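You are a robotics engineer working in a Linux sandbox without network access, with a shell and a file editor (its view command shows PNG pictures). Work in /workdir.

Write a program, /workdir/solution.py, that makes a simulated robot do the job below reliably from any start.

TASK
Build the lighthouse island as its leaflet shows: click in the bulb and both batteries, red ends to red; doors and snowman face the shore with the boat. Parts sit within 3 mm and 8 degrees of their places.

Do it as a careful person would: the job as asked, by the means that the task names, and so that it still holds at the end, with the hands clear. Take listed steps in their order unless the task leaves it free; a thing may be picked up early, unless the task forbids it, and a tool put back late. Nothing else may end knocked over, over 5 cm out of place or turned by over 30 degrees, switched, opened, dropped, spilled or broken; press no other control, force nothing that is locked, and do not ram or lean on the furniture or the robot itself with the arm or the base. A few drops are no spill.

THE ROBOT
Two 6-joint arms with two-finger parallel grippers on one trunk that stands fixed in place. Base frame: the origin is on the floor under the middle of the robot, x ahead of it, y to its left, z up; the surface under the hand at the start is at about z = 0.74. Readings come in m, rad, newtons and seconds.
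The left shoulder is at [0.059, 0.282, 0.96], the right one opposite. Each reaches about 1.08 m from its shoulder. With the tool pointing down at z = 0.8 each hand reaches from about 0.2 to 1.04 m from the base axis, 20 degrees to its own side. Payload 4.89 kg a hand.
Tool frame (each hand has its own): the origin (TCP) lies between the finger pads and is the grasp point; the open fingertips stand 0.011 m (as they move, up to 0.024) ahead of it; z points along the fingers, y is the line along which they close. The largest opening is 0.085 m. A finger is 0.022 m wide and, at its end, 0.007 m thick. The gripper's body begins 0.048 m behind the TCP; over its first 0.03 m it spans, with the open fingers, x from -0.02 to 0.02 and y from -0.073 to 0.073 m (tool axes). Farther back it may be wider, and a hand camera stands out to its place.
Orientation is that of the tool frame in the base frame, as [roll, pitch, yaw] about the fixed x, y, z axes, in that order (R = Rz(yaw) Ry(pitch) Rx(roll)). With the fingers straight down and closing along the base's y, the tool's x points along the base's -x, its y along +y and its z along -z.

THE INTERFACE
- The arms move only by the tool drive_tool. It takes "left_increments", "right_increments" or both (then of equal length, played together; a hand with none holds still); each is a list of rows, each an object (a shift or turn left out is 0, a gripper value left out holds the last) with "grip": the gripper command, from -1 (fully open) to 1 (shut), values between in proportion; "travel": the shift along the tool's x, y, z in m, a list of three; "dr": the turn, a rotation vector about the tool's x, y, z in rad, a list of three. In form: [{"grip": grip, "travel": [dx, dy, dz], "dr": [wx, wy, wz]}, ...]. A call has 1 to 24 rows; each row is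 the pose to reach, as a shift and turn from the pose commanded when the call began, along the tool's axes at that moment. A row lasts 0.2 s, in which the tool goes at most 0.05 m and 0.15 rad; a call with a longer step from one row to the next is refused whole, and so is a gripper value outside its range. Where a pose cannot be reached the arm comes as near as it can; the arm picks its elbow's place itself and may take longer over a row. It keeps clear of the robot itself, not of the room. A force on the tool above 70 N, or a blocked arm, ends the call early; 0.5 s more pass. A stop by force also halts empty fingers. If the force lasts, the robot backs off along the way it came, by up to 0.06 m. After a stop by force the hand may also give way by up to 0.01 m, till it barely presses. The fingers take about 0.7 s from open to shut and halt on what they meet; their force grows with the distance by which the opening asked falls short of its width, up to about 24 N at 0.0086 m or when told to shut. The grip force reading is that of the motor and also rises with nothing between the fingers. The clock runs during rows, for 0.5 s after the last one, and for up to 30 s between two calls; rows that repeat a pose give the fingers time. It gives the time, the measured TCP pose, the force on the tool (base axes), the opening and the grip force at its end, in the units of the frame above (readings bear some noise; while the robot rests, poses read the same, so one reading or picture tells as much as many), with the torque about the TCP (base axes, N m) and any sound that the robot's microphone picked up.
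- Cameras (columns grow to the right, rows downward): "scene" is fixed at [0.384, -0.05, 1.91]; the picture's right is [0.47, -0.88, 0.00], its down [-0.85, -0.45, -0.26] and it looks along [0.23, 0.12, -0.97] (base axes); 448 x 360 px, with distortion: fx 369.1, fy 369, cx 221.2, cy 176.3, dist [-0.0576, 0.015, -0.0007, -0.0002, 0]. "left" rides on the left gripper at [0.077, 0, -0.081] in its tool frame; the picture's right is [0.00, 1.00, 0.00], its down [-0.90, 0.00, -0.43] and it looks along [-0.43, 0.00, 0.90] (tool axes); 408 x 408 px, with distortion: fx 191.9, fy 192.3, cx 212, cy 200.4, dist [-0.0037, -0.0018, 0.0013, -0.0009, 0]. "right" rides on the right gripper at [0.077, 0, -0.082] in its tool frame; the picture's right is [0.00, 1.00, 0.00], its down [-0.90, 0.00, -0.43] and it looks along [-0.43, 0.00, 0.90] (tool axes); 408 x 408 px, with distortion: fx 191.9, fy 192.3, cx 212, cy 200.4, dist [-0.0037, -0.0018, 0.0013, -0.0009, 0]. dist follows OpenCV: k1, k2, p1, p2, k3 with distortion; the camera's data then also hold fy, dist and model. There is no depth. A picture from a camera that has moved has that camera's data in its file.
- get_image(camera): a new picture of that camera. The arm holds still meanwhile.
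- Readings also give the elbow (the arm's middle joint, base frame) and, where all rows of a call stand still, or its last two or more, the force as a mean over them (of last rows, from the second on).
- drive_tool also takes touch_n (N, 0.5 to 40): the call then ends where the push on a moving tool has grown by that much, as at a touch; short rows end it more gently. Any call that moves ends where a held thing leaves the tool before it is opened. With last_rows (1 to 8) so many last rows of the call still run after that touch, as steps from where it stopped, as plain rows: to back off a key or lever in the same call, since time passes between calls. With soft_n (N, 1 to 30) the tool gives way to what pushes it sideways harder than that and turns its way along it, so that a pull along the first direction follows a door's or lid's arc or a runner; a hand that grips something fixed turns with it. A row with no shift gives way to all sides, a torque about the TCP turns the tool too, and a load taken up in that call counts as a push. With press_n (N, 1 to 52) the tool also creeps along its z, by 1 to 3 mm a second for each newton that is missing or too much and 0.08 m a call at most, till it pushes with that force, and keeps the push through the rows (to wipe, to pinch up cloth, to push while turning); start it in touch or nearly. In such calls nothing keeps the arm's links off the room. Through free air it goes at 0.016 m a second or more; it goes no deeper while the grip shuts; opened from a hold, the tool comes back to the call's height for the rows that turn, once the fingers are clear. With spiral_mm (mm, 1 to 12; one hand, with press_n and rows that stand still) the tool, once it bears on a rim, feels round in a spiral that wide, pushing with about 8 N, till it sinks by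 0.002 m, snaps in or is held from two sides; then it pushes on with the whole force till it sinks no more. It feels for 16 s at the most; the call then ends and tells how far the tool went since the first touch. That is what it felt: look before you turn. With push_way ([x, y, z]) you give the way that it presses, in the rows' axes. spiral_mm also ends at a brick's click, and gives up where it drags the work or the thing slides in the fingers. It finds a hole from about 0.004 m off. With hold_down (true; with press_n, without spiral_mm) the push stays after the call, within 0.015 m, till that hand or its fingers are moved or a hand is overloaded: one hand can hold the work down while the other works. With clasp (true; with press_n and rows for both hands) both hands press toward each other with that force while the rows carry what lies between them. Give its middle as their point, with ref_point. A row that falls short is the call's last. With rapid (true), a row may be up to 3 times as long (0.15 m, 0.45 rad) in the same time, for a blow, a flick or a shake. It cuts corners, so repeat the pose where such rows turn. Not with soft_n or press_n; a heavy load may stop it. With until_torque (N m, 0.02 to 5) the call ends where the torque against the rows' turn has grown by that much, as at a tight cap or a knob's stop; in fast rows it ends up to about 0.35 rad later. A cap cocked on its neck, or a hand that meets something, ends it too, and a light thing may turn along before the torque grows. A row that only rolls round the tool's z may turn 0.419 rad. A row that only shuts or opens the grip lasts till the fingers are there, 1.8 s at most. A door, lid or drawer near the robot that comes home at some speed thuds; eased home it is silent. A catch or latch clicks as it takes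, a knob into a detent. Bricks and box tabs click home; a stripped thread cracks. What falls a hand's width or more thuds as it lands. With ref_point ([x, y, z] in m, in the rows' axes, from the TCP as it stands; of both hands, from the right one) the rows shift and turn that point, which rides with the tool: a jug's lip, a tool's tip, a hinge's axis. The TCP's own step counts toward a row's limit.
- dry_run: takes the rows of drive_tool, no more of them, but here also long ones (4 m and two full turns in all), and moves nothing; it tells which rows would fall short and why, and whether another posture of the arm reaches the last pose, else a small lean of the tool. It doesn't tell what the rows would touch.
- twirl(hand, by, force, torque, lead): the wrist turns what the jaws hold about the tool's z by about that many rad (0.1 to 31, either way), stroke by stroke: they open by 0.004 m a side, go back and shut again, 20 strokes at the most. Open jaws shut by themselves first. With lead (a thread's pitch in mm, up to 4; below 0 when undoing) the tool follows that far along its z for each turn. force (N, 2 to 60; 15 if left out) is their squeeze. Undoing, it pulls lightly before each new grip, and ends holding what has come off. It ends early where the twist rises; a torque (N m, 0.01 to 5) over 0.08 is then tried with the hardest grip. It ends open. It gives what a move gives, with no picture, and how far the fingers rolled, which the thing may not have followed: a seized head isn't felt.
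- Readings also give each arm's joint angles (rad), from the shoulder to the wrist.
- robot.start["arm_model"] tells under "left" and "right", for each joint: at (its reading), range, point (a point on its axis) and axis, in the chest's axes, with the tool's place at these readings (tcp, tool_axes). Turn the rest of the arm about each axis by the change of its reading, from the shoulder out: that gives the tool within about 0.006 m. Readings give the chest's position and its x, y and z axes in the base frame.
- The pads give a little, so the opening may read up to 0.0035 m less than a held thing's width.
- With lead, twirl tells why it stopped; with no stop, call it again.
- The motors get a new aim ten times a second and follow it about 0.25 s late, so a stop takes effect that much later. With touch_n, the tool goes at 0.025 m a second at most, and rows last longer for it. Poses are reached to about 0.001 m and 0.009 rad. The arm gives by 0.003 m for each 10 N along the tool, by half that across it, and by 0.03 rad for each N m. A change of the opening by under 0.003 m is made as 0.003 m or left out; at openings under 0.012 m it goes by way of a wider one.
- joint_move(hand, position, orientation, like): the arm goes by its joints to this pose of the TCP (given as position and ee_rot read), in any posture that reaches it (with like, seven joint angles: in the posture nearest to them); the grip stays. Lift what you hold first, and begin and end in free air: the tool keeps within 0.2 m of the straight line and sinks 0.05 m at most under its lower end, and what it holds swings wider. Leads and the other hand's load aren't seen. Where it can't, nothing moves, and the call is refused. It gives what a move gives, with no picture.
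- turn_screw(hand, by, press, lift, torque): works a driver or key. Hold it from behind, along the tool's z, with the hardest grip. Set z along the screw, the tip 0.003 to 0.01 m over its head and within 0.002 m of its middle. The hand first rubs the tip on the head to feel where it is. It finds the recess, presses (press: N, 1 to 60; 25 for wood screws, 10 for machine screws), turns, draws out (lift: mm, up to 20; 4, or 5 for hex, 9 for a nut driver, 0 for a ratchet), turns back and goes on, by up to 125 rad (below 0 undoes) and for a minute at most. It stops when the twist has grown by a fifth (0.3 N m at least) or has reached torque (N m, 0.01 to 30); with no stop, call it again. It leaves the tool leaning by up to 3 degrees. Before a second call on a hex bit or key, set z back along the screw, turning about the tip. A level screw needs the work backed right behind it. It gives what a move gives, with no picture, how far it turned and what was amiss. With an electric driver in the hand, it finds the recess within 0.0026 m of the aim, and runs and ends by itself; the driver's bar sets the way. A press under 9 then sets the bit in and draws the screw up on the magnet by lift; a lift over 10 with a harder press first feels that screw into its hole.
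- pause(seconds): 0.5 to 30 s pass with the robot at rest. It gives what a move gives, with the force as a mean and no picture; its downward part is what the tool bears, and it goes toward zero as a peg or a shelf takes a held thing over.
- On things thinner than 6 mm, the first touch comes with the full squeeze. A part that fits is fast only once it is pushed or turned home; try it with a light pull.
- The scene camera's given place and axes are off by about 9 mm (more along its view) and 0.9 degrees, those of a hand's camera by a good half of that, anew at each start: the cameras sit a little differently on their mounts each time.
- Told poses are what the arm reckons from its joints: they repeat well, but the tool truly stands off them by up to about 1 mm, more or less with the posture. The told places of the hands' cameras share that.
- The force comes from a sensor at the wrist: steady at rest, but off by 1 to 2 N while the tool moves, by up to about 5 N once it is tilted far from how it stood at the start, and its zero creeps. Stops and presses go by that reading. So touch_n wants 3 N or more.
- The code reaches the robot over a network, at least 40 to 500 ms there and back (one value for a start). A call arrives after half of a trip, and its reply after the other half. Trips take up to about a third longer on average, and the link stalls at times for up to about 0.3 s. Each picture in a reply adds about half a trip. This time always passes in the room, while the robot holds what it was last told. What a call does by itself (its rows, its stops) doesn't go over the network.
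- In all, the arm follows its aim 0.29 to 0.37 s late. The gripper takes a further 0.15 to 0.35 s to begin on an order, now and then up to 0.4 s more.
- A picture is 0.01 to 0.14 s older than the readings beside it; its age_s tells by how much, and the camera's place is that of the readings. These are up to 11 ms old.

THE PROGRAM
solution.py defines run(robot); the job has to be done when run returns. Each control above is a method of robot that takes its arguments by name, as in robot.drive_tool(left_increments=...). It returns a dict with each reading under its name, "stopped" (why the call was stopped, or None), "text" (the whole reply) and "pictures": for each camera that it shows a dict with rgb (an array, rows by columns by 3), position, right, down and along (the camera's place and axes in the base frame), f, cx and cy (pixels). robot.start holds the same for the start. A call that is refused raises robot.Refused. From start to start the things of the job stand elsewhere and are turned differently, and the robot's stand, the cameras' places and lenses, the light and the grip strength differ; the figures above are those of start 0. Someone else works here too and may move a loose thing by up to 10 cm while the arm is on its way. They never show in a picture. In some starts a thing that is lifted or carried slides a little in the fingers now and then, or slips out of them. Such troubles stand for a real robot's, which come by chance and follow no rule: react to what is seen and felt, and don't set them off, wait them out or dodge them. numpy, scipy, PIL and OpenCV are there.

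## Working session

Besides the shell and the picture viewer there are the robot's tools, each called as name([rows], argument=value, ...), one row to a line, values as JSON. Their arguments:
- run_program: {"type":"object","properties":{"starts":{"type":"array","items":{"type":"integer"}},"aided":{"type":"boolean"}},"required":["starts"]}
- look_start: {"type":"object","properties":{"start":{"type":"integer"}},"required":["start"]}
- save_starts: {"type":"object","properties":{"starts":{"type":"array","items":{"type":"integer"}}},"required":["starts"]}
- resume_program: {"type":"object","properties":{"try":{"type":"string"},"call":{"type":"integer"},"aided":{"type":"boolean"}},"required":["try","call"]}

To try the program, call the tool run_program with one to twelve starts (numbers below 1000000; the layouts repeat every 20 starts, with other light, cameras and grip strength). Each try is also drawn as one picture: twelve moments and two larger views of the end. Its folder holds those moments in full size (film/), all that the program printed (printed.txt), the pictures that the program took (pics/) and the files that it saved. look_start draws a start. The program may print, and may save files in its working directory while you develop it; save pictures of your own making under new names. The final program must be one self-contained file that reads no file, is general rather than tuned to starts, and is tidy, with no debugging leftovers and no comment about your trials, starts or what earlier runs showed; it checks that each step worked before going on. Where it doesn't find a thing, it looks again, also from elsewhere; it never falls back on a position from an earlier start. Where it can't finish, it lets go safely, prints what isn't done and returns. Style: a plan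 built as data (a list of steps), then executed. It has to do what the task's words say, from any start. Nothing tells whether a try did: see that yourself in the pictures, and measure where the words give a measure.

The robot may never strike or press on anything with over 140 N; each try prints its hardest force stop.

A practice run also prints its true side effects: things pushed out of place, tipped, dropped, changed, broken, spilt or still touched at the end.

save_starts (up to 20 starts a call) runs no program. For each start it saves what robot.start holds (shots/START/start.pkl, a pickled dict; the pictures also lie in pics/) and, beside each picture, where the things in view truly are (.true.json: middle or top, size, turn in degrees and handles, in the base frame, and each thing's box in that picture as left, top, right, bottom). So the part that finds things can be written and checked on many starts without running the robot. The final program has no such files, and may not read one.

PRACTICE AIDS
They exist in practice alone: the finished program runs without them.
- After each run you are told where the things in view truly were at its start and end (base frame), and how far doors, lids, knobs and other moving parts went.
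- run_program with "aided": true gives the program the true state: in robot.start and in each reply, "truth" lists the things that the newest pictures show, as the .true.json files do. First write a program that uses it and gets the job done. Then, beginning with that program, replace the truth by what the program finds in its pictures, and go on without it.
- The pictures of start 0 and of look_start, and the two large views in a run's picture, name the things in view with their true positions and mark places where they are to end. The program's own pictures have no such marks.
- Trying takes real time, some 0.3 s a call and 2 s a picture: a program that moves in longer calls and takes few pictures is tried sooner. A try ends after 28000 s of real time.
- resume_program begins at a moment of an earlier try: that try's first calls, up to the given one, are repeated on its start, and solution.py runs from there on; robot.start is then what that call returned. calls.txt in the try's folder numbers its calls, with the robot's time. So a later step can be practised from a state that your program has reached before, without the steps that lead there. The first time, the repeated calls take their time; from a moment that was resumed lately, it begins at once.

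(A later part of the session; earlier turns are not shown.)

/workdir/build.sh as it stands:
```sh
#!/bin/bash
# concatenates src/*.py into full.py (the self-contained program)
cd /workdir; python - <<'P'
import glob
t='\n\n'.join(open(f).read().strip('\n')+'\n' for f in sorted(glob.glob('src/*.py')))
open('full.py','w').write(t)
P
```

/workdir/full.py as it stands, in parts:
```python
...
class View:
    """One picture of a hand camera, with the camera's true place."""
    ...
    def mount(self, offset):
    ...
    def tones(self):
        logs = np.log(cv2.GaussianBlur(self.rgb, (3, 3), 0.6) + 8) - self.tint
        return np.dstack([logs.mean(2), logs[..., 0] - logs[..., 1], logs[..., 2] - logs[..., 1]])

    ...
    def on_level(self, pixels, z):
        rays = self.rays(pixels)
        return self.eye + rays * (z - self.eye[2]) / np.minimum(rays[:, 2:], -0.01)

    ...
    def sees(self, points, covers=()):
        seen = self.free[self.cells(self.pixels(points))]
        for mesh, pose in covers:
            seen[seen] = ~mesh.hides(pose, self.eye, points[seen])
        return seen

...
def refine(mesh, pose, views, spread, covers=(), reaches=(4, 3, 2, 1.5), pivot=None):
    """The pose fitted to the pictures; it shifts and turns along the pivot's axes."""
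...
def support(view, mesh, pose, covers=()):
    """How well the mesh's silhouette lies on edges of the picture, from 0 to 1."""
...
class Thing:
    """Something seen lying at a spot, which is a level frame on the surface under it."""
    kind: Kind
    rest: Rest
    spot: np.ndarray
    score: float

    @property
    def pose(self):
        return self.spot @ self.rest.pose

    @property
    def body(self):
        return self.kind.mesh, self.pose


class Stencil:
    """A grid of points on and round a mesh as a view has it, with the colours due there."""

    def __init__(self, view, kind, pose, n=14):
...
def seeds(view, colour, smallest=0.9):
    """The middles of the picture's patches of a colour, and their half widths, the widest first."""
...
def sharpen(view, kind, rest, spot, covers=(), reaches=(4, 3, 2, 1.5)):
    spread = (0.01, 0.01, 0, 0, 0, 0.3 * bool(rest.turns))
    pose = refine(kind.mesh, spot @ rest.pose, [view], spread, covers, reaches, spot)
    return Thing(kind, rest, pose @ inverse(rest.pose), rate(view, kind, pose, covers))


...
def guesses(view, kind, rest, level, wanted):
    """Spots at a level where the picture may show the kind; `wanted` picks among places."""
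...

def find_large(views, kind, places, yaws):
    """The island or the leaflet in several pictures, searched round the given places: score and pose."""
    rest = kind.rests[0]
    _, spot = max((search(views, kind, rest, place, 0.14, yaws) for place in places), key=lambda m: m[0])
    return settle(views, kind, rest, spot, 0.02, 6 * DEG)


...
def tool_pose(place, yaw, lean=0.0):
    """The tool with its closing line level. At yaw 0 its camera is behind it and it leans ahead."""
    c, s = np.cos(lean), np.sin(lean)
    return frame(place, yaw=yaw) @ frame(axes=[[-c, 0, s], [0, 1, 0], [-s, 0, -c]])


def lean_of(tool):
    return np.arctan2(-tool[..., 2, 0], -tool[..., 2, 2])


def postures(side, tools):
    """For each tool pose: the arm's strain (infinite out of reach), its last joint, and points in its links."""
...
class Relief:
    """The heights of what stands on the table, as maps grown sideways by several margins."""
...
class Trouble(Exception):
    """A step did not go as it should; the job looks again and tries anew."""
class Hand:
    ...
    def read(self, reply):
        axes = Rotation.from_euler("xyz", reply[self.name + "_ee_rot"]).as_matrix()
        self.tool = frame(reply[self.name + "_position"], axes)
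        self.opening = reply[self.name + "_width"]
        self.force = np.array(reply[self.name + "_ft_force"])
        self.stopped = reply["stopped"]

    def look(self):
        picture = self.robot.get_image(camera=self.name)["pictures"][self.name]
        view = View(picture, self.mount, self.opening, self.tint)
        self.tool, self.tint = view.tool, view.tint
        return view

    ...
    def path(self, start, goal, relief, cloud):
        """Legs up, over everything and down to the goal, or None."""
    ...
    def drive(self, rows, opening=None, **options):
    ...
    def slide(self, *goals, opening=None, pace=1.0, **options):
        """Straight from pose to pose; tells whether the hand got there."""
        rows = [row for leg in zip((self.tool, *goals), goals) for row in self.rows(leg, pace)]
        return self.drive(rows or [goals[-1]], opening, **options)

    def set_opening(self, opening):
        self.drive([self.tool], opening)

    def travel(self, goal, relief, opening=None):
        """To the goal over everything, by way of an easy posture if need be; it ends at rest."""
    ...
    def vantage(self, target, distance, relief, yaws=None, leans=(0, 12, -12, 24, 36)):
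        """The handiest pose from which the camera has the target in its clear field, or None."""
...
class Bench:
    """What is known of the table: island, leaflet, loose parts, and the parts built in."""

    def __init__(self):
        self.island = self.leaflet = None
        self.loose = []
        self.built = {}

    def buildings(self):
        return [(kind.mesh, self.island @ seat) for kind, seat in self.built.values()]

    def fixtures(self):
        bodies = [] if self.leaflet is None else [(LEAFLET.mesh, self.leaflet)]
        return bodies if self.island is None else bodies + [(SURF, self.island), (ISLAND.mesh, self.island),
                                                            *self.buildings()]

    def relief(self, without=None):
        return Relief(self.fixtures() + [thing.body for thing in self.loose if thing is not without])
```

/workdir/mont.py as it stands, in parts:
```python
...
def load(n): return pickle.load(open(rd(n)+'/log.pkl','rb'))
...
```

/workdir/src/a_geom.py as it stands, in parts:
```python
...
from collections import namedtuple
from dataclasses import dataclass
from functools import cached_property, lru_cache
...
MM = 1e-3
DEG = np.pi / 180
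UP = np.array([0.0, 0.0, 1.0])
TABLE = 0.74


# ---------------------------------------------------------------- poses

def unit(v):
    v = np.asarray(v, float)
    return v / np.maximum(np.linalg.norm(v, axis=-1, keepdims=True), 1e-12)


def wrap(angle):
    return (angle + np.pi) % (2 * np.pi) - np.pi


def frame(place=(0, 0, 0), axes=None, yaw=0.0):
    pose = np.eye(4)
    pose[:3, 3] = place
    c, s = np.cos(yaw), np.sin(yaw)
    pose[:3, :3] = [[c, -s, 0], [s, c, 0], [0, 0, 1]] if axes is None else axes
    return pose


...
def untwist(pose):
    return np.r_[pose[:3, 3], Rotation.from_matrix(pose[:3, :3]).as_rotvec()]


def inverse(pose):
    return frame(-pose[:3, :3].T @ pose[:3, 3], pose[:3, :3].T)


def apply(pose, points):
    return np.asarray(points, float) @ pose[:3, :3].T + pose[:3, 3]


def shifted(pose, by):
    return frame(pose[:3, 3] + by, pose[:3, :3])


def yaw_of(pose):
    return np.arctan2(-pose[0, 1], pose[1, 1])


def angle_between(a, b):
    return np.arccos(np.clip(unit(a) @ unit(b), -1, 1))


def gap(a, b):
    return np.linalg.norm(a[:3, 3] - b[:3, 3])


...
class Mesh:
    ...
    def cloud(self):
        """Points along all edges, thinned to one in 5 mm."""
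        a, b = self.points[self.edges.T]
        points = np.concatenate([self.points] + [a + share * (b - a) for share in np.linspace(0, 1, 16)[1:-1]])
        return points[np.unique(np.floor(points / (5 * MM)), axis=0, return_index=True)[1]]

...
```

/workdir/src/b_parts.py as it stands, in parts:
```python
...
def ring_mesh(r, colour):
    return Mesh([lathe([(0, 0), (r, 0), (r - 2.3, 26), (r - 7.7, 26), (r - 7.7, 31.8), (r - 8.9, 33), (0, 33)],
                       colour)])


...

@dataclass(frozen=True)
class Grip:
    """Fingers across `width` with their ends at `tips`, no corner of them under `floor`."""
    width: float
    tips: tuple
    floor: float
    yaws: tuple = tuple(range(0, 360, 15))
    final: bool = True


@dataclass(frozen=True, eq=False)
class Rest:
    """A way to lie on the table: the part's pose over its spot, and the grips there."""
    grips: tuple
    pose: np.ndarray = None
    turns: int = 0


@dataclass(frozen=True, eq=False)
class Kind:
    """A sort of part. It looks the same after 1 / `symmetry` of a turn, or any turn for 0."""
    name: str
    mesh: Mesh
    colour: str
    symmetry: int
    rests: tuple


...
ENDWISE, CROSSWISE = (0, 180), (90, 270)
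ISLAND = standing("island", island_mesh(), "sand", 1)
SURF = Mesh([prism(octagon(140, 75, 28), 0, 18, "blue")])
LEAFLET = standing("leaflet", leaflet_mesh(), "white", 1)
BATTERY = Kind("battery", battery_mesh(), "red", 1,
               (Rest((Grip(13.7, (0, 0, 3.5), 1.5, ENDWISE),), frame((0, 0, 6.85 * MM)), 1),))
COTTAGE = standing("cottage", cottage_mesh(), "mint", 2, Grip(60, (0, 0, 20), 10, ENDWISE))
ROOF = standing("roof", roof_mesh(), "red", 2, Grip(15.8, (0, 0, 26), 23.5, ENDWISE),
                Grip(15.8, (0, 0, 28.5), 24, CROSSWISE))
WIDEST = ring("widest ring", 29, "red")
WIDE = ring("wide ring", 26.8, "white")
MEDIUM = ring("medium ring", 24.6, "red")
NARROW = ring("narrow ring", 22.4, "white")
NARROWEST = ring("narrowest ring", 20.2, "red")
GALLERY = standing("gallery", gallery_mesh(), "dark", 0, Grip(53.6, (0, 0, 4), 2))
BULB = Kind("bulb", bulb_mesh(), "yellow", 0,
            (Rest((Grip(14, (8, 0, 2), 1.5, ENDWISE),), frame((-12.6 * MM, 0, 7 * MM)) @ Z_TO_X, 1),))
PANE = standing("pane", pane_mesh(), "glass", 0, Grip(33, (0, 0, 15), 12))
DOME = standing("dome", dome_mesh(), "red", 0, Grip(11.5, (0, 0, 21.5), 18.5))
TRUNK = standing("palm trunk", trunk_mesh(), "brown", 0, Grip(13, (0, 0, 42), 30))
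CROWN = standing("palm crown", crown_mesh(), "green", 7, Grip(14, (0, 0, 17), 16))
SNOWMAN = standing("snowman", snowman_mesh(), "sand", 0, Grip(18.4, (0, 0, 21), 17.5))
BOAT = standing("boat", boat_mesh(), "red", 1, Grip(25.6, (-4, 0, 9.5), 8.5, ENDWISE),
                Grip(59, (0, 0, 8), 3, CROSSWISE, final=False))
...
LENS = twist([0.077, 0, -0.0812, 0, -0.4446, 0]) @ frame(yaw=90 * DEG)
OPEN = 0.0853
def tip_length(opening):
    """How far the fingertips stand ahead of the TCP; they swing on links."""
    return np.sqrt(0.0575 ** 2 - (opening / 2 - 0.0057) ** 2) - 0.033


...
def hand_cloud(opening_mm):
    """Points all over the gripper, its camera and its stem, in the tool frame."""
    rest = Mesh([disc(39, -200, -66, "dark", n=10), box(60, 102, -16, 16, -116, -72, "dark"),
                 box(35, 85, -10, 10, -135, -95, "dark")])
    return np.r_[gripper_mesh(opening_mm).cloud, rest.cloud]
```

View /workdir/v/a.png

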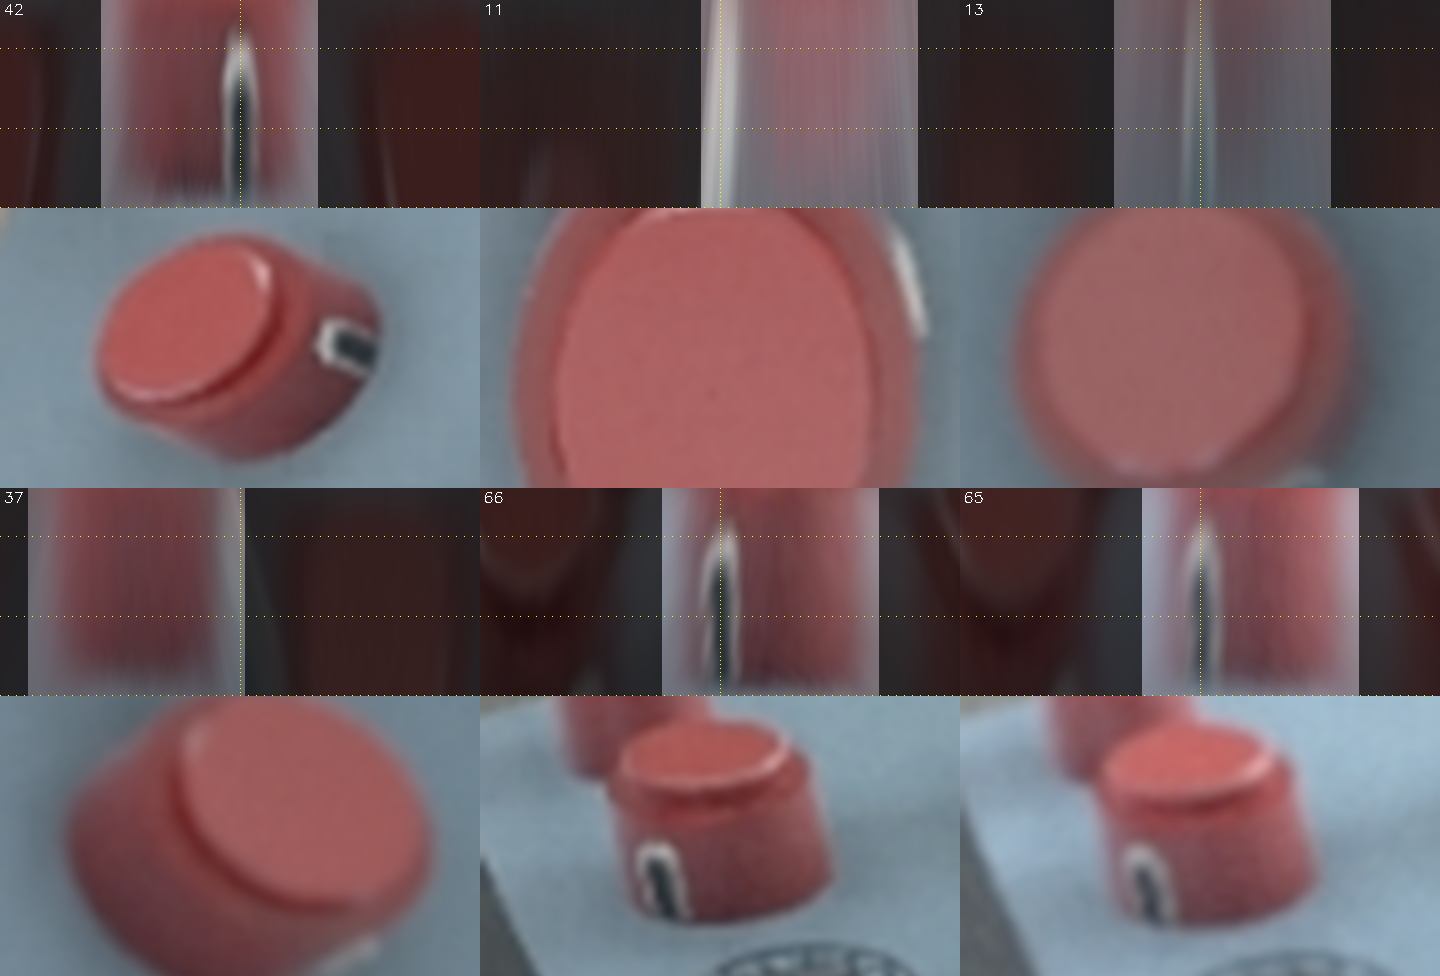

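```bash
cd /workdir; python - <<'E'
t=open('src/b_parts.py').read()
t=t.replace('''@dataclass(frozen=True, eq=False)
class Kind:
    """A sort of part. It looks the same after 1 / `symmetry` of a turn, or any turn for 0."""
    name: str
    mesh: Mesh
    colour: str
    symmetry: int
    rests: tuple


def standing(name, mesh, colour, symmetry, *grips):
    return Kind(name, mesh, colour, symmetry, (Rest(grips, np.eye(4), symmetry),))


def ring(name, r, colour):
    return standing(name, ring_mesh(r, colour), colour, 0, Grip(2 * r - 1.8, (0, 0, 8), 3))
''','''@dataclass(frozen=True)
class Front:
    """Marks on a part's -y side (radius, height, bearing, angle to the plain wall beside) and their contrast."""
    marks: tuple
    tone: int
    contrast: float


@dataclass(frozen=True, eq=False)
class Kind:
    """A sort of part. Its shape is the same after 1 / `symmetry` of a turn, or any turn for 0."""
    name: str
    mesh: Mesh
    colour: str
    symmetry: int
    rests: tuple
    front: Front = None


def standing(name, mesh, colour, symmetry, *grips, front=None):
    return Kind(name, mesh, colour, symmetry, (Rest(grips, np.eye(4), symmetry),), front)


def ring(name, r, colour, front=None):
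    return standing(name, ring_mesh(r, colour), colour, 0, Grip(2 * r - 1.8, (0, 0, 8), 3), front=front)
''')
t=t.replace('''"mint", 2, Grip(60, (0, 0, 20), 10, ENDWISE))''','''"mint", 2, Grip(60, (0, 0, 20), 10, ENDWISE),
                   front=Front(((30.3, 8, 0, 24), (30.3, 14, 0, 24), (30.3, 25, 0, 24)), 1, 0.7))''')
t=t.replace('''ring("widest ring", 29, "red")''','''ring("widest ring", 29, "red", Front(tuple((29.3, z, a, 22) for z in (8, 14) for a in (-6, 0, 6)), 1, -0.6))''')
t=t.replace('''"sand", 0, Grip(18.4, (0, 0, 21), 17.5))''','''"sand", 0, Grip(18.4, (0, 0, 21), 17.5),
                   front=Front(((13.2, 11.5, 0, 15), (9.9, 25.3, 0, 20), (6.9, 38.3, 22, 26), (6.9, 38.3, -22, 26)),
                               0, -0.3))''')
open('src/b_parts.py','w').write(t)

t=open('src/d_find.py').read()
t=t.replace('''    score: float

    @property
    def pose''','''    score: float
    faced: bool = False

    def spans(self, places):
        """Which places lie within its bounds, seen from above."""
        points = apply(self.rest.pose, self.kind.mesh.points)[:, :2]
        local = apply(inverse(self.spot), places)[:, :2]
        return ((local > points.min(0) - 2 * MM) & (local < points.max(0) + 2 * MM)).all(1)

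    def overlaps(self, other):
        return self.spans(other.spot[None, :3, 3])[0] or other.spans(self.spot[None, :3, 3])[0]

    @property
    def pose''')
t=t.replace('''def find_large(''','''def front_scores(view, kind, pose, turns, covers=()):
    """For each turn of the part about its axis: how clearly its front marks show, and how squarely they face the eye."""
    r, z, bearing, beside = np.array(kind.front.marks).T
    angles = turns[:, None, None] + (bearing + np.array([[0], [-1], [1]]) * beside) * DEG
    points = apply(pose, np.stack([r * np.sin(angles), -r * np.cos(angles), z + 0 * angles], -1) * MM)
    pixels = view.pixels(points).reshape(len(turns), -1, 2).astype(np.float32)
    tone = cv2.remap(view.tones[..., kind.front.tone].astype(np.float32), pixels, None, cv2.INTER_LINEAR)
    tone = tone.reshape(angles.shape)
    clarity = np.clip((tone[:, :1] - tone[:, 1:]) / kind.front.contrast, -1, 1.5).min(1).mean(1)
    eye = apply(inverse(pose), view.eye)
    square = np.cos(turns - np.arctan2(eye[0], -eye[1])) * (angle_between(eye, UP) > 22 * DEG)
    return clarity, square * view.sees(points.reshape(-1, 3), covers).reshape(len(turns), -1).all(1)


def find_front(view, kind, pose, covers=()):
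    """The turn that brings the part's front where the picture shows it, or None; and the turns ruled out."""
    turns = np.arange(360) * DEG
    clarity, square = front_scores(view, kind, pose, turns, covers)
    clarity = np.where((square > 0.55) & (np.arange(360) % (360 // kind.symmetry if kind.symmetry else 1) == 0), clarity, 0)
    best = turns[clarity.argmax()]
    weight = np.maximum(clarity - clarity.max() / 2, 0) * (abs(wrap(turns - best)) < 20 * DEG)
    turn = best + np.average(wrap(turns - best), weights=weight) if clarity.max() > 0.4 else None
    trace("front", kind.name, clarity.max(), turn and turn / DEG, square[clarity.argmax()])  # dev
    return turn, square > 0.7


def find_large(''')
open('src/d_find.py','w').write(t)
t=open('src/a_geom.py').read()
t=t.replace("TABLE = 0.74\n","""TABLE = 0.74
TRACE = []  # dev
def trace(*a): TRACE.append(' '.join(np.array2string(np.asarray(x, float), precision=2, suppress_small=True) if isinstance(x, (np.ndarray, float, np.floating)) else str(x) for x in a))  # dev
""").replace("from dataclasses import dataclass","from dataclasses import dataclass, replace")
open('src/a_geom.py','w').write(t)
t=open('src/e_arm.py').read()
t=t.replace('''        self.stopped = reply["stopped"]
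''','''        self.stopped, self.text = reply["stopped"], reply["text"]
''')
open('src/e_arm.py','w').write(t)
E
cat > src/f_bench.py <<'E'
# ---------------------------------------------------------------- what is where

class Bench:
    """What is known of the table: island, leaflet, loose parts, and the parts built in."""
    LIKELY, SURE = 0.33, 0.5

    def __init__(self):
        self.island = self.leaflet = None
        self.loose = []
        self.built = {}

    def buildings(self, without=None):
        return [(step.kind.mesh, self.island @ pose) for step, pose in self.built.items() if step is not without]

    def fixtures(self):
        bodies = [] if self.leaflet is None else [(LEAFLET.mesh, self.leaflet)]
        if self.island is not None:
            bodies += [(SURF, self.island), (ISLAND.mesh, self.island), *self.buildings()]
        return bodies

    def bodies(self, without=None):
        return self.fixtures() + [thing.body for thing in self.loose if thing is not without]

    def relief(self, without=None):
        return Relief(self.bodies(without))

    def forget(self, thing):
        self.loose = [other for other in self.loose if not other.overlaps(thing)]

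    def add(self, things):
        """Of sightings at one place, the clearest stays."""
        kept = []
        for thing in sorted(self.loose + things, key=lambda t: -t.score):
            if thing.score > self.LIKELY and not any(thing.overlaps(other) for other in kept):
                kept.append(thing)
        self.loose = kept

    def notice(self, view, kinds):
        """Drops what the picture shows to be gone, and adds the parts of these kinds that it shows."""
        covers, found = self.fixtures(), []
        for thing in self.loose:
            points = apply(thing.pose, thing.kind.mesh.cloud[::5])
            if gap(thing.spot, view.pose) < 0.4 and view.sees(points).all() and view.sees(
                    points + MM * UP, self.bodies(thing)).mean() > 0.9:
                again = sharpen(view, thing.kind, thing.rest, thing.spot, covers)
                if again.score < 0.2:
                    self.forget(thing)
                found.append(replace(again, faced=thing.faced))
        self.add(found)

        def wanted(places):
            free = np.linalg.norm(places - view.eye, axis=1) < 0.5
            for thing in self.loose:
                free &= ~thing.spans(places) | (thing.score < self.SURE)
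            free[free] = view.sees(places[free] + 3 * MM * UP, covers)
            return free

        self.add([sharpen(view, kind, kind.rests[0], spot, covers) for kind in kinds
                  for spot in guesses(view, kind, kind.rests[0], TABLE, wanted)])

    def best(self, kind):
        return next((thing for thing in self.loose if thing.kind is kind), None)


# ---------------------------------------------------------------- ways to take and set down

Route = namedtuple("Route", "cost hand grip grasp turn")
FINGER_HALF, SLACK, RELEASE = 11, 14 * MM, 7 * MM


@lru_cache(maxsize=None)
def grasps(grip):
    """The tool poses of a grip, in the frame of the part's spot."""
    tools = []
    for yaw, lean in product(grip.yaws, np.array([0, 10, -10, 20, -20, 30, -30]) * DEG):
        x, y, z = grip.tips
        lifted = max(z, grip.floor + FINGER_HALF * abs(np.sin(lean)))
        if lifted < z + 3.5:
            tips = tool_pose(np.array([x, y, lifted]) * MM, yaw * DEG, lean)
            tools.append(tips @ frame((0, 0, -tip_length(grip.width * MM))))
    return np.array(tools)


def jaw_cloud(hand, grip, wider):
    return np.r_[hand_cloud(round(grip.width)), hand_cloud(round(min(grip.width * MM + wider, OPEN) / MM))]


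def routes(hands, thing, grips, goal, turns, relief):
    """The best way for each hand and grip to bring the thing to the goal, turned by one of `turns`."""
    goals = np.array([goal @ frame(yaw=turn) for turn in turns])
    for hand, grip in product(hands, grips):
        taking = thing.spot @ grasps(grip)
        first = hand.costs(taking, relief, jaw_cloud(hand, grip, SLACK)) + 3 * abs(lean_of(taking))
        first += 0.5 * np.isinf(first) + postures(hand.side, frame(0.05 * UP) @ taking)[0]
        able = np.flatnonzero(np.isfinite(first))
        if not len(able):
            continue
        setting = (goals[:, None] @ inverse(thing.rest.pose) @ grasps(grip)[able]).reshape(-1, 4, 4)
        rolls = [postures(hand.side, tools)[1] for tools in (hand.tool[None], taking[able], setting)]
        costs = hand.costs(setting, relief, jaw_cloud(hand, grip, RELEASE)).reshape(len(turns), -1)
        costs += postures(hand.side, frame(0.04 * UP) @ setting)[0].reshape(costs.shape) + first[able]
        costs += 0.2 * abs(rolls[0] - rolls[1]) + 0.3 * abs(rolls[2].reshape(costs.shape) - rolls[1])
        costs += 2 * max(0, -hand.side * thing.spot[1, 3])
        t, k = np.unravel_index(costs.argmin(), costs.shape)
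        if np.isfinite(costs[t, k]):
            yield Route(costs[t, k], hand, grip, grasps(grip)[able[k]], turns[t])
E
cat > src/g_job.py <<'E'
# ---------------------------------------------------------------- the plan

@dataclass(frozen=True, eq=False)
class Step:
    """A part, its place on the island, and the step it stands on. One that clicks in is let go `proud` above it."""
    name: str
    kind: Kind
    at: tuple
    on: str = None
    proud: float = 0

    @property
    def seat(self):
        return frame(np.array(self.at) * MM)

    @property
    def turns(self):
        count = 1 if self.kind.front else self.kind.symmetry or 24
        return np.arange(count) * 2 * np.pi / count


PLAN = [
    Step("back battery", BATTERY, (22, 42.5, 38), proud=4.5),
    Step("front battery", BATTERY, (22, 13.5, 38), proud=4.5),
    Step("cottage", COTTAGE, (22, 28, 22)),
    Step("roof", ROOF, (22, 28, 52.1), on="cottage"),
    Step("widest ring", WIDEST, (-85, 18, 22)),
    Step("wide ring", WIDE, (-85, 18, 48), on="widest ring"),
    Step("medium ring", MEDIUM, (-85, 18, 74), on="wide ring"),
    Step("narrow ring", NARROW, (-85, 18, 100), on="medium ring"),
    Step("narrowest ring", NARROWEST, (-85, 18, 126), on="narrow ring"),
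    Step("gallery", GALLERY, (-85, 18, 152), on="narrowest ring"),
    Step("bulb", BULB, (-85, 18, 164), on="gallery", proud=1),
    Step("pane", PANE, (-85, 18, 164), on="gallery"),
    Step("dome", DOME, (-85, 18, 193.3), on="pane"),
    Step("back palm trunk", TRUNK, (106, 36, 22)),
    Step("front palm trunk", TRUNK, (100, -38, 22)),
    Step("back palm crown", CROWN, (106, 36, 85.8), on="back palm trunk"),
    Step("front palm crown", CROWN, (100, -38, 85.8), on="front palm trunk"),
    Step("snowman", SNOWMAN, (-80, -46, 22)),
    Step("boat", BOAT, (0, -46, 22)),
]
STEPS = {step.name: step for step in PLAN}


# ---------------------------------------------------------------- the job

class Builder:
    def __init__(self, robot):
        self.hands = [Hand(robot, name) for name in ("left", "right")]
        self.active = None
        self.bench = Bench()
        for hand in self.hands:
            hand.tint = View(robot.start["pictures"][hand.name], hand.mount, hand.opening).tint

    def kinds_left(self):
        return list(dict.fromkeys(step.kind for step in PLAN if step not in self.bench.built))

    def park(self, hand):
        place = tool_pose((0.36, 0.52 * hand.side, TABLE + 0.29), 0)
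        if gap(hand.tool, place) > 0.02:
            hand.travel(place, self.bench.relief())

    def use(self, hand):
        """Only one hand is over the work at a time."""
        for other in self.hands:
            if other is not hand:
                self.park(other)
        self.active = hand
        return hand

    def look_at(self, target, distance, hands=None, **choices):
        """A picture of the target from the handiest hand that can take one, or None."""
        relief = self.bench.relief()
        nearest = sorted(self.hands, key=lambda h: -h.side * target[1] - 0.15 * (h is self.active))
        for hand in hands or nearest:
            pose = hand.vantage(target, distance, relief, **choices)
            if pose is not None:
                self.use(hand).travel(pose, relief, None if hand.load else OPEN)
                return hand.look()
        return None

    # ------------------------------------------------------------ getting to know the table

    def survey(self):
        bench, hand, views = self.bench, self.use(self.hands[0]), []
        for x, y, lean in ((0.52, 0.08, 0), (0.7, 0.16, 15), (0.7, -0.04, 15)):
            hand.travel(tool_pose((x, y, TABLE + 0.31), 0, lean * DEG), bench.relief(), OPEN)
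            views.append(hand.look())
        places = [view.on_level([pixel], TABLE)[0] for view in views for pixel, _ in seeds(view, "sand", 6)[:2]]
        score, bench.island = find_large(views, ISLAND, places, np.arange(12) * 30 * DEG)
        places = [np.array([x, y, TABLE]) for x in (0.7, 0.85, 1.0) for y in (-0.15, 0.15)]
        score, bench.leaflet = find_large(views[1:], LEAFLET, places, np.array([-10, 0, 10]) * DEG)
        for hand in self.hands:
            self.calibrate(hand)
            if hand is self.hands[0]:
                for view in views:
                    view.mount(hand.mount)
                bench.leaflet = refine(LEAFLET.mesh, bench.leaflet, views, (0.02, 0.02, 0, 0, 0, 0.1),
                                       reaches=(10, 8, 6, 4, 3, 2))
            near, far = 0.13 * hand.side, 0.39 * hand.side
            self.sweep([(0.46, near), (0.7, near), (0.95, near), (0.95, far), (0.7, far), (0.46, far)], [hand])

    def calibrate(self, hand):
        middle = apply(self.bench.island, (0, 0, 0.022))
        views = [self.look_at(middle, distance, [hand], yaws=(yaw + np.array([0, 15, -15, 30, -30])) * DEG,
                              leans=(lean, lean - 10, lean + 10))
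                 for yaw, lean, distance in ((0, -20, 0.26), (90, 0, 0.22), (0, 25, 0.22), (-90, -5, 0.2))]
        views = [view for view in views if view]
        hand.mount, self.bench.island = calibrate(views, self.bench.island)
        trace("mount", hand.name, untwist(hand.mount) / MM, np.array([support(v, ISLAND.mesh, self.bench.island) for v in views]))  # dev

    def sweep(self, places, hands=None):
        for x, y in places:
            for back in (0, 0.04, 0.08, 0.12, 0.16):
                view = self.look_at(np.array([x - back, y, TABLE]), 0.28, hands, yaws=np.array([0, 15, -15]) * DEG)
                if view:
                    self.bench.notice(view, self.kinds_left())
                    break

    def find(self, kind):
        thing = self.bench.best(kind)
        if thing is None:
            raise Trouble(f"no {kind.name} is to be seen")
        return thing

    def refind(self, view, thing):
        """The thing as a close picture shows it; trouble if it is no longer there."""
        covers = self.bench.bodies(thing)
        again = sharpen(view, thing.kind, thing.rest, thing.spot, covers, (6, 4, 3, 2, 1.5, 1.5))
        trace("refind", thing.kind.name, again.score, (again.spot - thing.spot)[:2, 3] / MM, wrap(yaw_of(again.spot) - yaw_of(thing.spot)) / DEG)  # dev
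        self.bench.forget(thing)
        if again.score < 0.3:
            self.bench.notice(view, self.kinds_left())
            raise Trouble(f"the {thing.kind.name} is not where it was")
        self.bench.loose.insert(0, replace(again, faced=thing.faced))
        return self.bench.loose[0]

    def face(self, thing):
        """Looks at the thing from several sides till its door or face shows; None if no view has it."""
        unseen, tried = np.ones(360, bool), []
        if thing.kind.symmetry:
            unseen[np.arange(360) % (360 // thing.kind.symmetry) > 0] = False
        for _ in range(5):
            bearings = np.arange(0, 360, 15)
            gain = [unseen[abs((np.arange(360) - b + 180) % 360 - 180) < 40].sum() * (b not in tried) for b in bearings]
            best = [b for b, g in zip(bearings, gain) if g > 0.7 * max(gain)]
            tried += best
            view = self.look_at(thing.spot[:3, 3] + 0.02 * UP, 0.14, leans=(30, 20, 40),
                                yaws=yaw_of(thing.spot) + (np.array(best) + 90) * DEG) if best else None
            if view:
                tried = []
                thing = self.refind(view, thing)
                turn, ruled_out = find_front(view, thing.kind, thing.pose, self.bench.bodies(thing))
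                if turn is not None:
                    thing.spot, thing.faced = thing.spot @ frame(yaw=turn), True
                    return thing
                unseen &= ~ruled_out
        return None

    # ------------------------------------------------------------ handling

    def pick(self, route, thing):
        hand, grip = self.use(route.hand), route.grip
        opening = min(grip.width * MM + SLACK, OPEN)
        top = apply(thing.pose, thing.kind.mesh.points)[:, 2].max()
        grasp = thing.spot @ route.grasp
        tips = apply(grasp, (0, 0, tip_length(opening)))
        hand.travel(shifted(grasp, (top + 0.022 - tips[2]) * UP), self.bench.relief(), opening)
        thing = self.refind(hand.look(), thing)
        grasp = thing.spot @ route.grasp
        if not hand.slide(shifted(grasp, (top + 0.012 - tips[2]) * UP), grasp, touch_n=7) and gap(hand.tool, grasp) > 0.002:
            raise Trouble(f"the fingers met something beside the {thing.kind.name}")
        hand.set_opening(0)
        trace("gripped", thing.kind.name, hand.opening / MM, (hand.tool - grasp)[:3, 3] / MM, hand.force)  # dev
        self.bench.forget(thing)
        if abs(hand.opening - grip.width * MM) > 0.004:
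            raise Trouble(f"the fingers missed the {thing.kind.name}")
        hand.load = thing.kind.mesh, inverse(grasp) @ thing.pose

    def measure_load(self, hand, view):
        mesh, held = hand.load
        pivot = view.tool @ frame((0, 0, 0.012))
        pose = refine(mesh, view.tool @ held, [view], (0.002, 0.0005, 0.001, 0.005, 0.03, 0.01), pivot=pivot)
        change = untwist(inverse(pivot) @ pose @ inverse(view.tool @ held) @ pivot)
        trace("load", change[:3] / MM, change[3:] / DEG, support(view, mesh, view.tool @ held), support(view, mesh, pose))  # dev
        hand.load = mesh, inverse(view.tool) @ pose

    def find_seat(self, step, view, covers):
        bench = self.bench
        island = refine(ISLAND.mesh, bench.island, [view], (0.003, 0.003, 0, 0, 0, 0.02), covers + bench.buildings())
        trace("island", (island - bench.island)[:2, 3] / MM, (yaw_of(island) - yaw_of(bench.island)) / DEG, support(view, ISLAND.mesh, island, covers + bench.buildings()))  # dev
        bench.island = island
        if step.on is None:
            return island @ step.seat
        under = STEPS[step.on]
        covers = covers + bench.buildings(under)
        pose = refine(under.kind.mesh, island @ bench.built[under], [view],
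                      (0.003, 0.003, 0, 0, 0, 0.02 * bool(under.kind.symmetry)), covers)
        trace("under", (inverse(island) @ pose - under.seat)[:2, 3] / MM, support(view, under.kind.mesh, pose, covers))  # dev
        yaw = yaw_of(pose if under.kind.symmetry else island)
        return frame(pose[:3, 3] + (step.at[2] - under.at[2]) * MM * UP, yaw=yaw)

    def set_in(self, step, route):
        hand, relief = route.hand, self.bench.relief()
        seat = self.bench.island @ step.seat
        goal = seat @ frame(yaw=route.turn) @ inverse(hand.load[1])
        stands = np.array([shifted(goal, seat[:3, 3] - apply(goal, LENS[:3, 3] + distance * unit((slant, 0, 1))))
                           for distance in (0.14, 0.165, 0.19, 0.23, 0.28) for slant in (-0.22, -0.4, 0)])
        costs = hand.costs(stands, relief, hand.cloud()) + 0.7 * np.arange(len(stands))
        if np.isinf(costs.min()):
            raise Trouble(f"the place of the {step.name} cannot be seen")
        hand.travel(stands[costs.argmin()], relief)
        view = hand.look()
        self.measure_load(hand, view)
        mesh, held = hand.load
        seat = self.find_seat(step, view, [(mesh, view.tool @ held)])
        goal = seat @ frame(yaw=route.turn) @ inverse(held)
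        above = shifted(goal, 0.027 * UP)
        level = max(above[2, 3], hand.tool[2, 3])
        hand.slide(*(shifted(pose, (level - pose[2, 3]) * UP) for pose in (hand.tool, above)), above)
        hand.slide(shifted(goal, (step.proud or -2.5) * MM * UP), touch_n=6)
        miss = (hand.tool - goal)[:3, 3]
        trace("set", step.name, miss / MM, hand.force, hand.stopped, lean_of(goal) / DEG)  # dev
        if miss[2] > (step.proud + 3) * MM and not step.proud:
            raise Trouble(f"the {step.name} does not go in")
        self.let_go(hand)
        self.bench.built[step] = step.seat @ frame(yaw=route.turn)

    def let_go(self, hand):
        hand.set_opening(min(hand.opening + RELEASE + MM, OPEN))
        hand.load = None

    def press(self, step):
        seat = self.bench.island @ step.seat
        top = apply(seat, step.kind.mesh.points)[:, 2].max()
        hand, relief = self.active, self.bench.relief()
        tips = np.array([*seat[:2, 3], top + 0.012 + tip_length(0)])
        tools = np.array([tool_pose(tips, yaw_of(seat) + yaw * DEG) for yaw in (0, 90, 180, 270)])
        costs = hand.costs(tools, relief, hand.cloud(0))
        tool = tools[(costs + 0.3 * abs(postures(hand.side, tools)[1] - postures(hand.side, hand.tool[None])[1])).argmin()]
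        hand.travel(shifted(tool, 0.04 * UP), relief)
        hand.look()  # dev
        hand.set_opening(0)
        hand.slide(shifted(tool, -0.016 * UP), touch_n=5)
        trace("touch", (hand.tool - tool)[:3, 3] / MM + 12 * UP, hand.force, hand.text[-150:])  # dev
        for force in (10, 20, 30):
            hand.drive([hand.tool] * 5, press_n=force)
            trace("press", (hand.tool - tool)[:3, 3] / MM + 12 * UP, hand.force, hand.text[-150:])  # dev
        hand.slide(shifted(tool, 0.01 * UP))

    def check(self, step):
        bench = self.bench
        pose = bench.island @ bench.built[step]
        view = self.look_at(apply(pose, step.kind.mesh.middle), 0.17, [self.active])
        covers = bench.buildings(step)
        bench.island = refine(ISLAND.mesh, bench.island, [view], (0.003, 0.003, 0, 0, 0, 0.02), bench.buildings())
        due = bench.island @ bench.built[step]
        pose = refine(step.kind.mesh, due, [view], (0.003, 0.003, 0, 0, 0, 0.1 * bool(step.kind.symmetry)), covers)
        trace("check", step.name, untwist(inverse(due) @ pose)[[0, 1, 5]] / (MM, MM, DEG), support(view, step.kind.mesh, pose, covers))  # dev
        bench.built[step] = inverse(bench.island) @ pose

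    def fit(self, step):
        thing = self.find(step.kind)
        if step.kind.front and not thing.faced:
            thing = self.face(thing)
            if thing is None:
                raise Trouble("no front")
        goal = shifted(self.bench.island @ step.seat, step.proud * MM * UP)
        options = list(routes(self.hands, thing, [grip for grip in thing.rest.grips if grip.final], goal, step.turns,
                              self.bench.relief(thing)))
        if not options:
            raise Trouble("no route")
        route = min(options, key=lambda r: r.cost + 0.5 * (r.hand is not self.active))
        trace("route", route.hand.name, route.cost, yaw_of(thing.spot @ route.grasp) / DEG, lean_of(route.grasp) / DEG, route.turn / DEG)  # dev
        self.pick(route, thing)
        self.set_in(step, route)
        if step.proud:
            self.press(step)
        self.check(step)
E
cat > devlog.py <<'E'
# development only: records every reply of the robot, and the builder's state at each step
import pickle,time,io,traceback,sys
import full
class Logged:
    def __init__(s,robot):
        s.r=robot; s.start=robot.start; s.Refused=robot.Refused; s.log=[('start',{},robot.start)]; s.t0=time.time()
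    def __getattr__(s,name):
        f=getattr(s.r,name)
        def call(**kw):
            try: r=f(**kw)
            except s.Refused as e: s.log.append((name,kw,{'refused':str(e)})); raise
            s.log.append((name,kw,r))
            if name=='get_image': full.TRACE.append('    [pic %d %s]'%(len(s.log)-1,kw['camera']))
            return r
        return call
    def save(s,**extra):
        pickle.dump(dict(log=s.log,wall=(s.t0,time.time()),**extra),open('log.pkl','wb'))
        open('trace.txt','w').write('\n'.join(full.TRACE)+'\n')
def registry():
    R={}
    for n,k in vars(full).items():
        if isinstance(k,full.Kind):
            R['K'+n]=k; R['M'+n]=k.mesh
            for i,r in enumerate(k.rests): R['R%s%d'%(n,i)]=r
    for s in full.PLAN: R['S'+s.name]=s
    return R
def dump(b):
    R={id(v):k for k,v in registry().items()}; R[id(b.hands[0].robot)]='robot'; f=io.BytesIO()
    class P(pickle.Pickler):
        def persistent_id(s,o): return R.get(id(o))
    P(f).dump(b); return f.getvalue()
def undump(data,robot):
    R=registry(); R['robot']=robot
    class U(pickle.Unpickler):
        def persistent_load(s,k): return R[k]
    return U(io.BytesIO(data)).load()
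E
cat > solution.py <<'E'
import sys; sys.path.insert(0,'/workdir')
from full import *
from devlog import *
def run(robot):
    robot=Logged(robot); states={}
    try:
        b=Builder(robot); b.survey()
        trace('loose',[(t.kind.name,round(float(t.score),2)) for t in b.bench.loose])
        for step in PLAN:
            states[step.name]=(len(robot.log)-1,dump(b)); trace('==',step.name,len(robot.log)-1)
            b.fit(step)
        for h in b.hands: b.park(h)
    except Exception as e:
        print(step.name,repr(e)); trace(traceback.format_exc())
    finally: robot.save(states=states)
E
./build.sh; python -c "import full"
```

```text
(no output)
```

run_program(starts=[0])

```text
start 0: the program ran to its end; ended at 211 s after 113 calls; force stops 0; side effects: lh roof is still touched; picture: runs/011_start0/film.png
truly, at the start (base frame, m): island base middle [0.647, 0.071, 0.761], turned 45.0 degrees; widest tower ring middle [0.582, 0.404, 0.756], turned 0.0 degrees; wide tower ring middle [0.955, 0.421, 0.756], turned -16.0 degrees; medium tower ring middle [0.667, 0.463, 0.756], turned -157.0 degrees; narrow tower ring middle [0.507, 0.321, 0.756], turned -52.0 degrees; narrowest tower ring middle [0.85, 0.214, 0.756], turned 121.0 degrees; lighthouse gallery middle [0.763, 0.364, 0.75], turned 132.0 degrees; lantern pane middle [0.928, 0.318, 0.758], turned -45.0 degrees; lantern dome middle [0.843, 0.402, 0.757], turned 102.0 degrees; keeper cottage middle [0.64, -0.185, 0.759], turned 161.0 degrees; cottage roof middle [0.745, -0.168, 0.762], turned -97.0 degrees; palm trunk middle [0.919, -0.242, 0.776], turned 135.0 degrees; palm crown middle [0.659, -0.3, 0.754], turned -154.0 degrees; palm trunk middle [0.784, -0.371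, 0.776], turned 171.0 degrees; palm crown middle [0.717, -0.404, 0.754], turned 94.0 degrees; little rowboat middle [0.867, -0.117, 0.753], turned 84.0 degrees
truly, at the end (base frame, m): island base middle [0.647, 0.071, 0.761], turned 45.0 degrees; widest tower ring middle [0.582, 0.404, 0.756], turned 0.0 degrees; wide tower ring middle [0.955, 0.421, 0.756], turned -16.0 degrees; medium tower ring middle [0.667, 0.463, 0.756], turned -157.0 degrees; narrow tower ring middle [0.507, 0.321, 0.756], turned -52.0 degrees; narrowest tower ring middle [0.85, 0.214, 0.756], turned 121.0 degrees; lighthouse gallery middle [0.763, 0.364, 0.75], turned 132.0 degrees; lantern pane middle [0.928, 0.318, 0.758], turned -45.0 degrees; lantern dome middle [0.843, 0.402, 0.757], turned 102.0 degrees; keeper cottage middle [0.643, 0.106, 0.783], turned 45.0 degrees; cottage roof middle [0.643, 0.106, 0.817], turned -135.0 degrees; palm trunk middle [0.919, -0.242, 0.776], turned 135.0 degrees; palm crown middle [0.659, -0.3, 0.754], turned -154.0 degrees; palm trunk middle [0.784, -0.371, 0.776], turned 171.0 degrees; palm crown middle [0.717, -0.404, 0.754], turned 94.0 degrees; little rowboat middle [0.867, -0.117, 0.753], turned 84.0 degrees
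roof Trouble('the roof does not go in')
```

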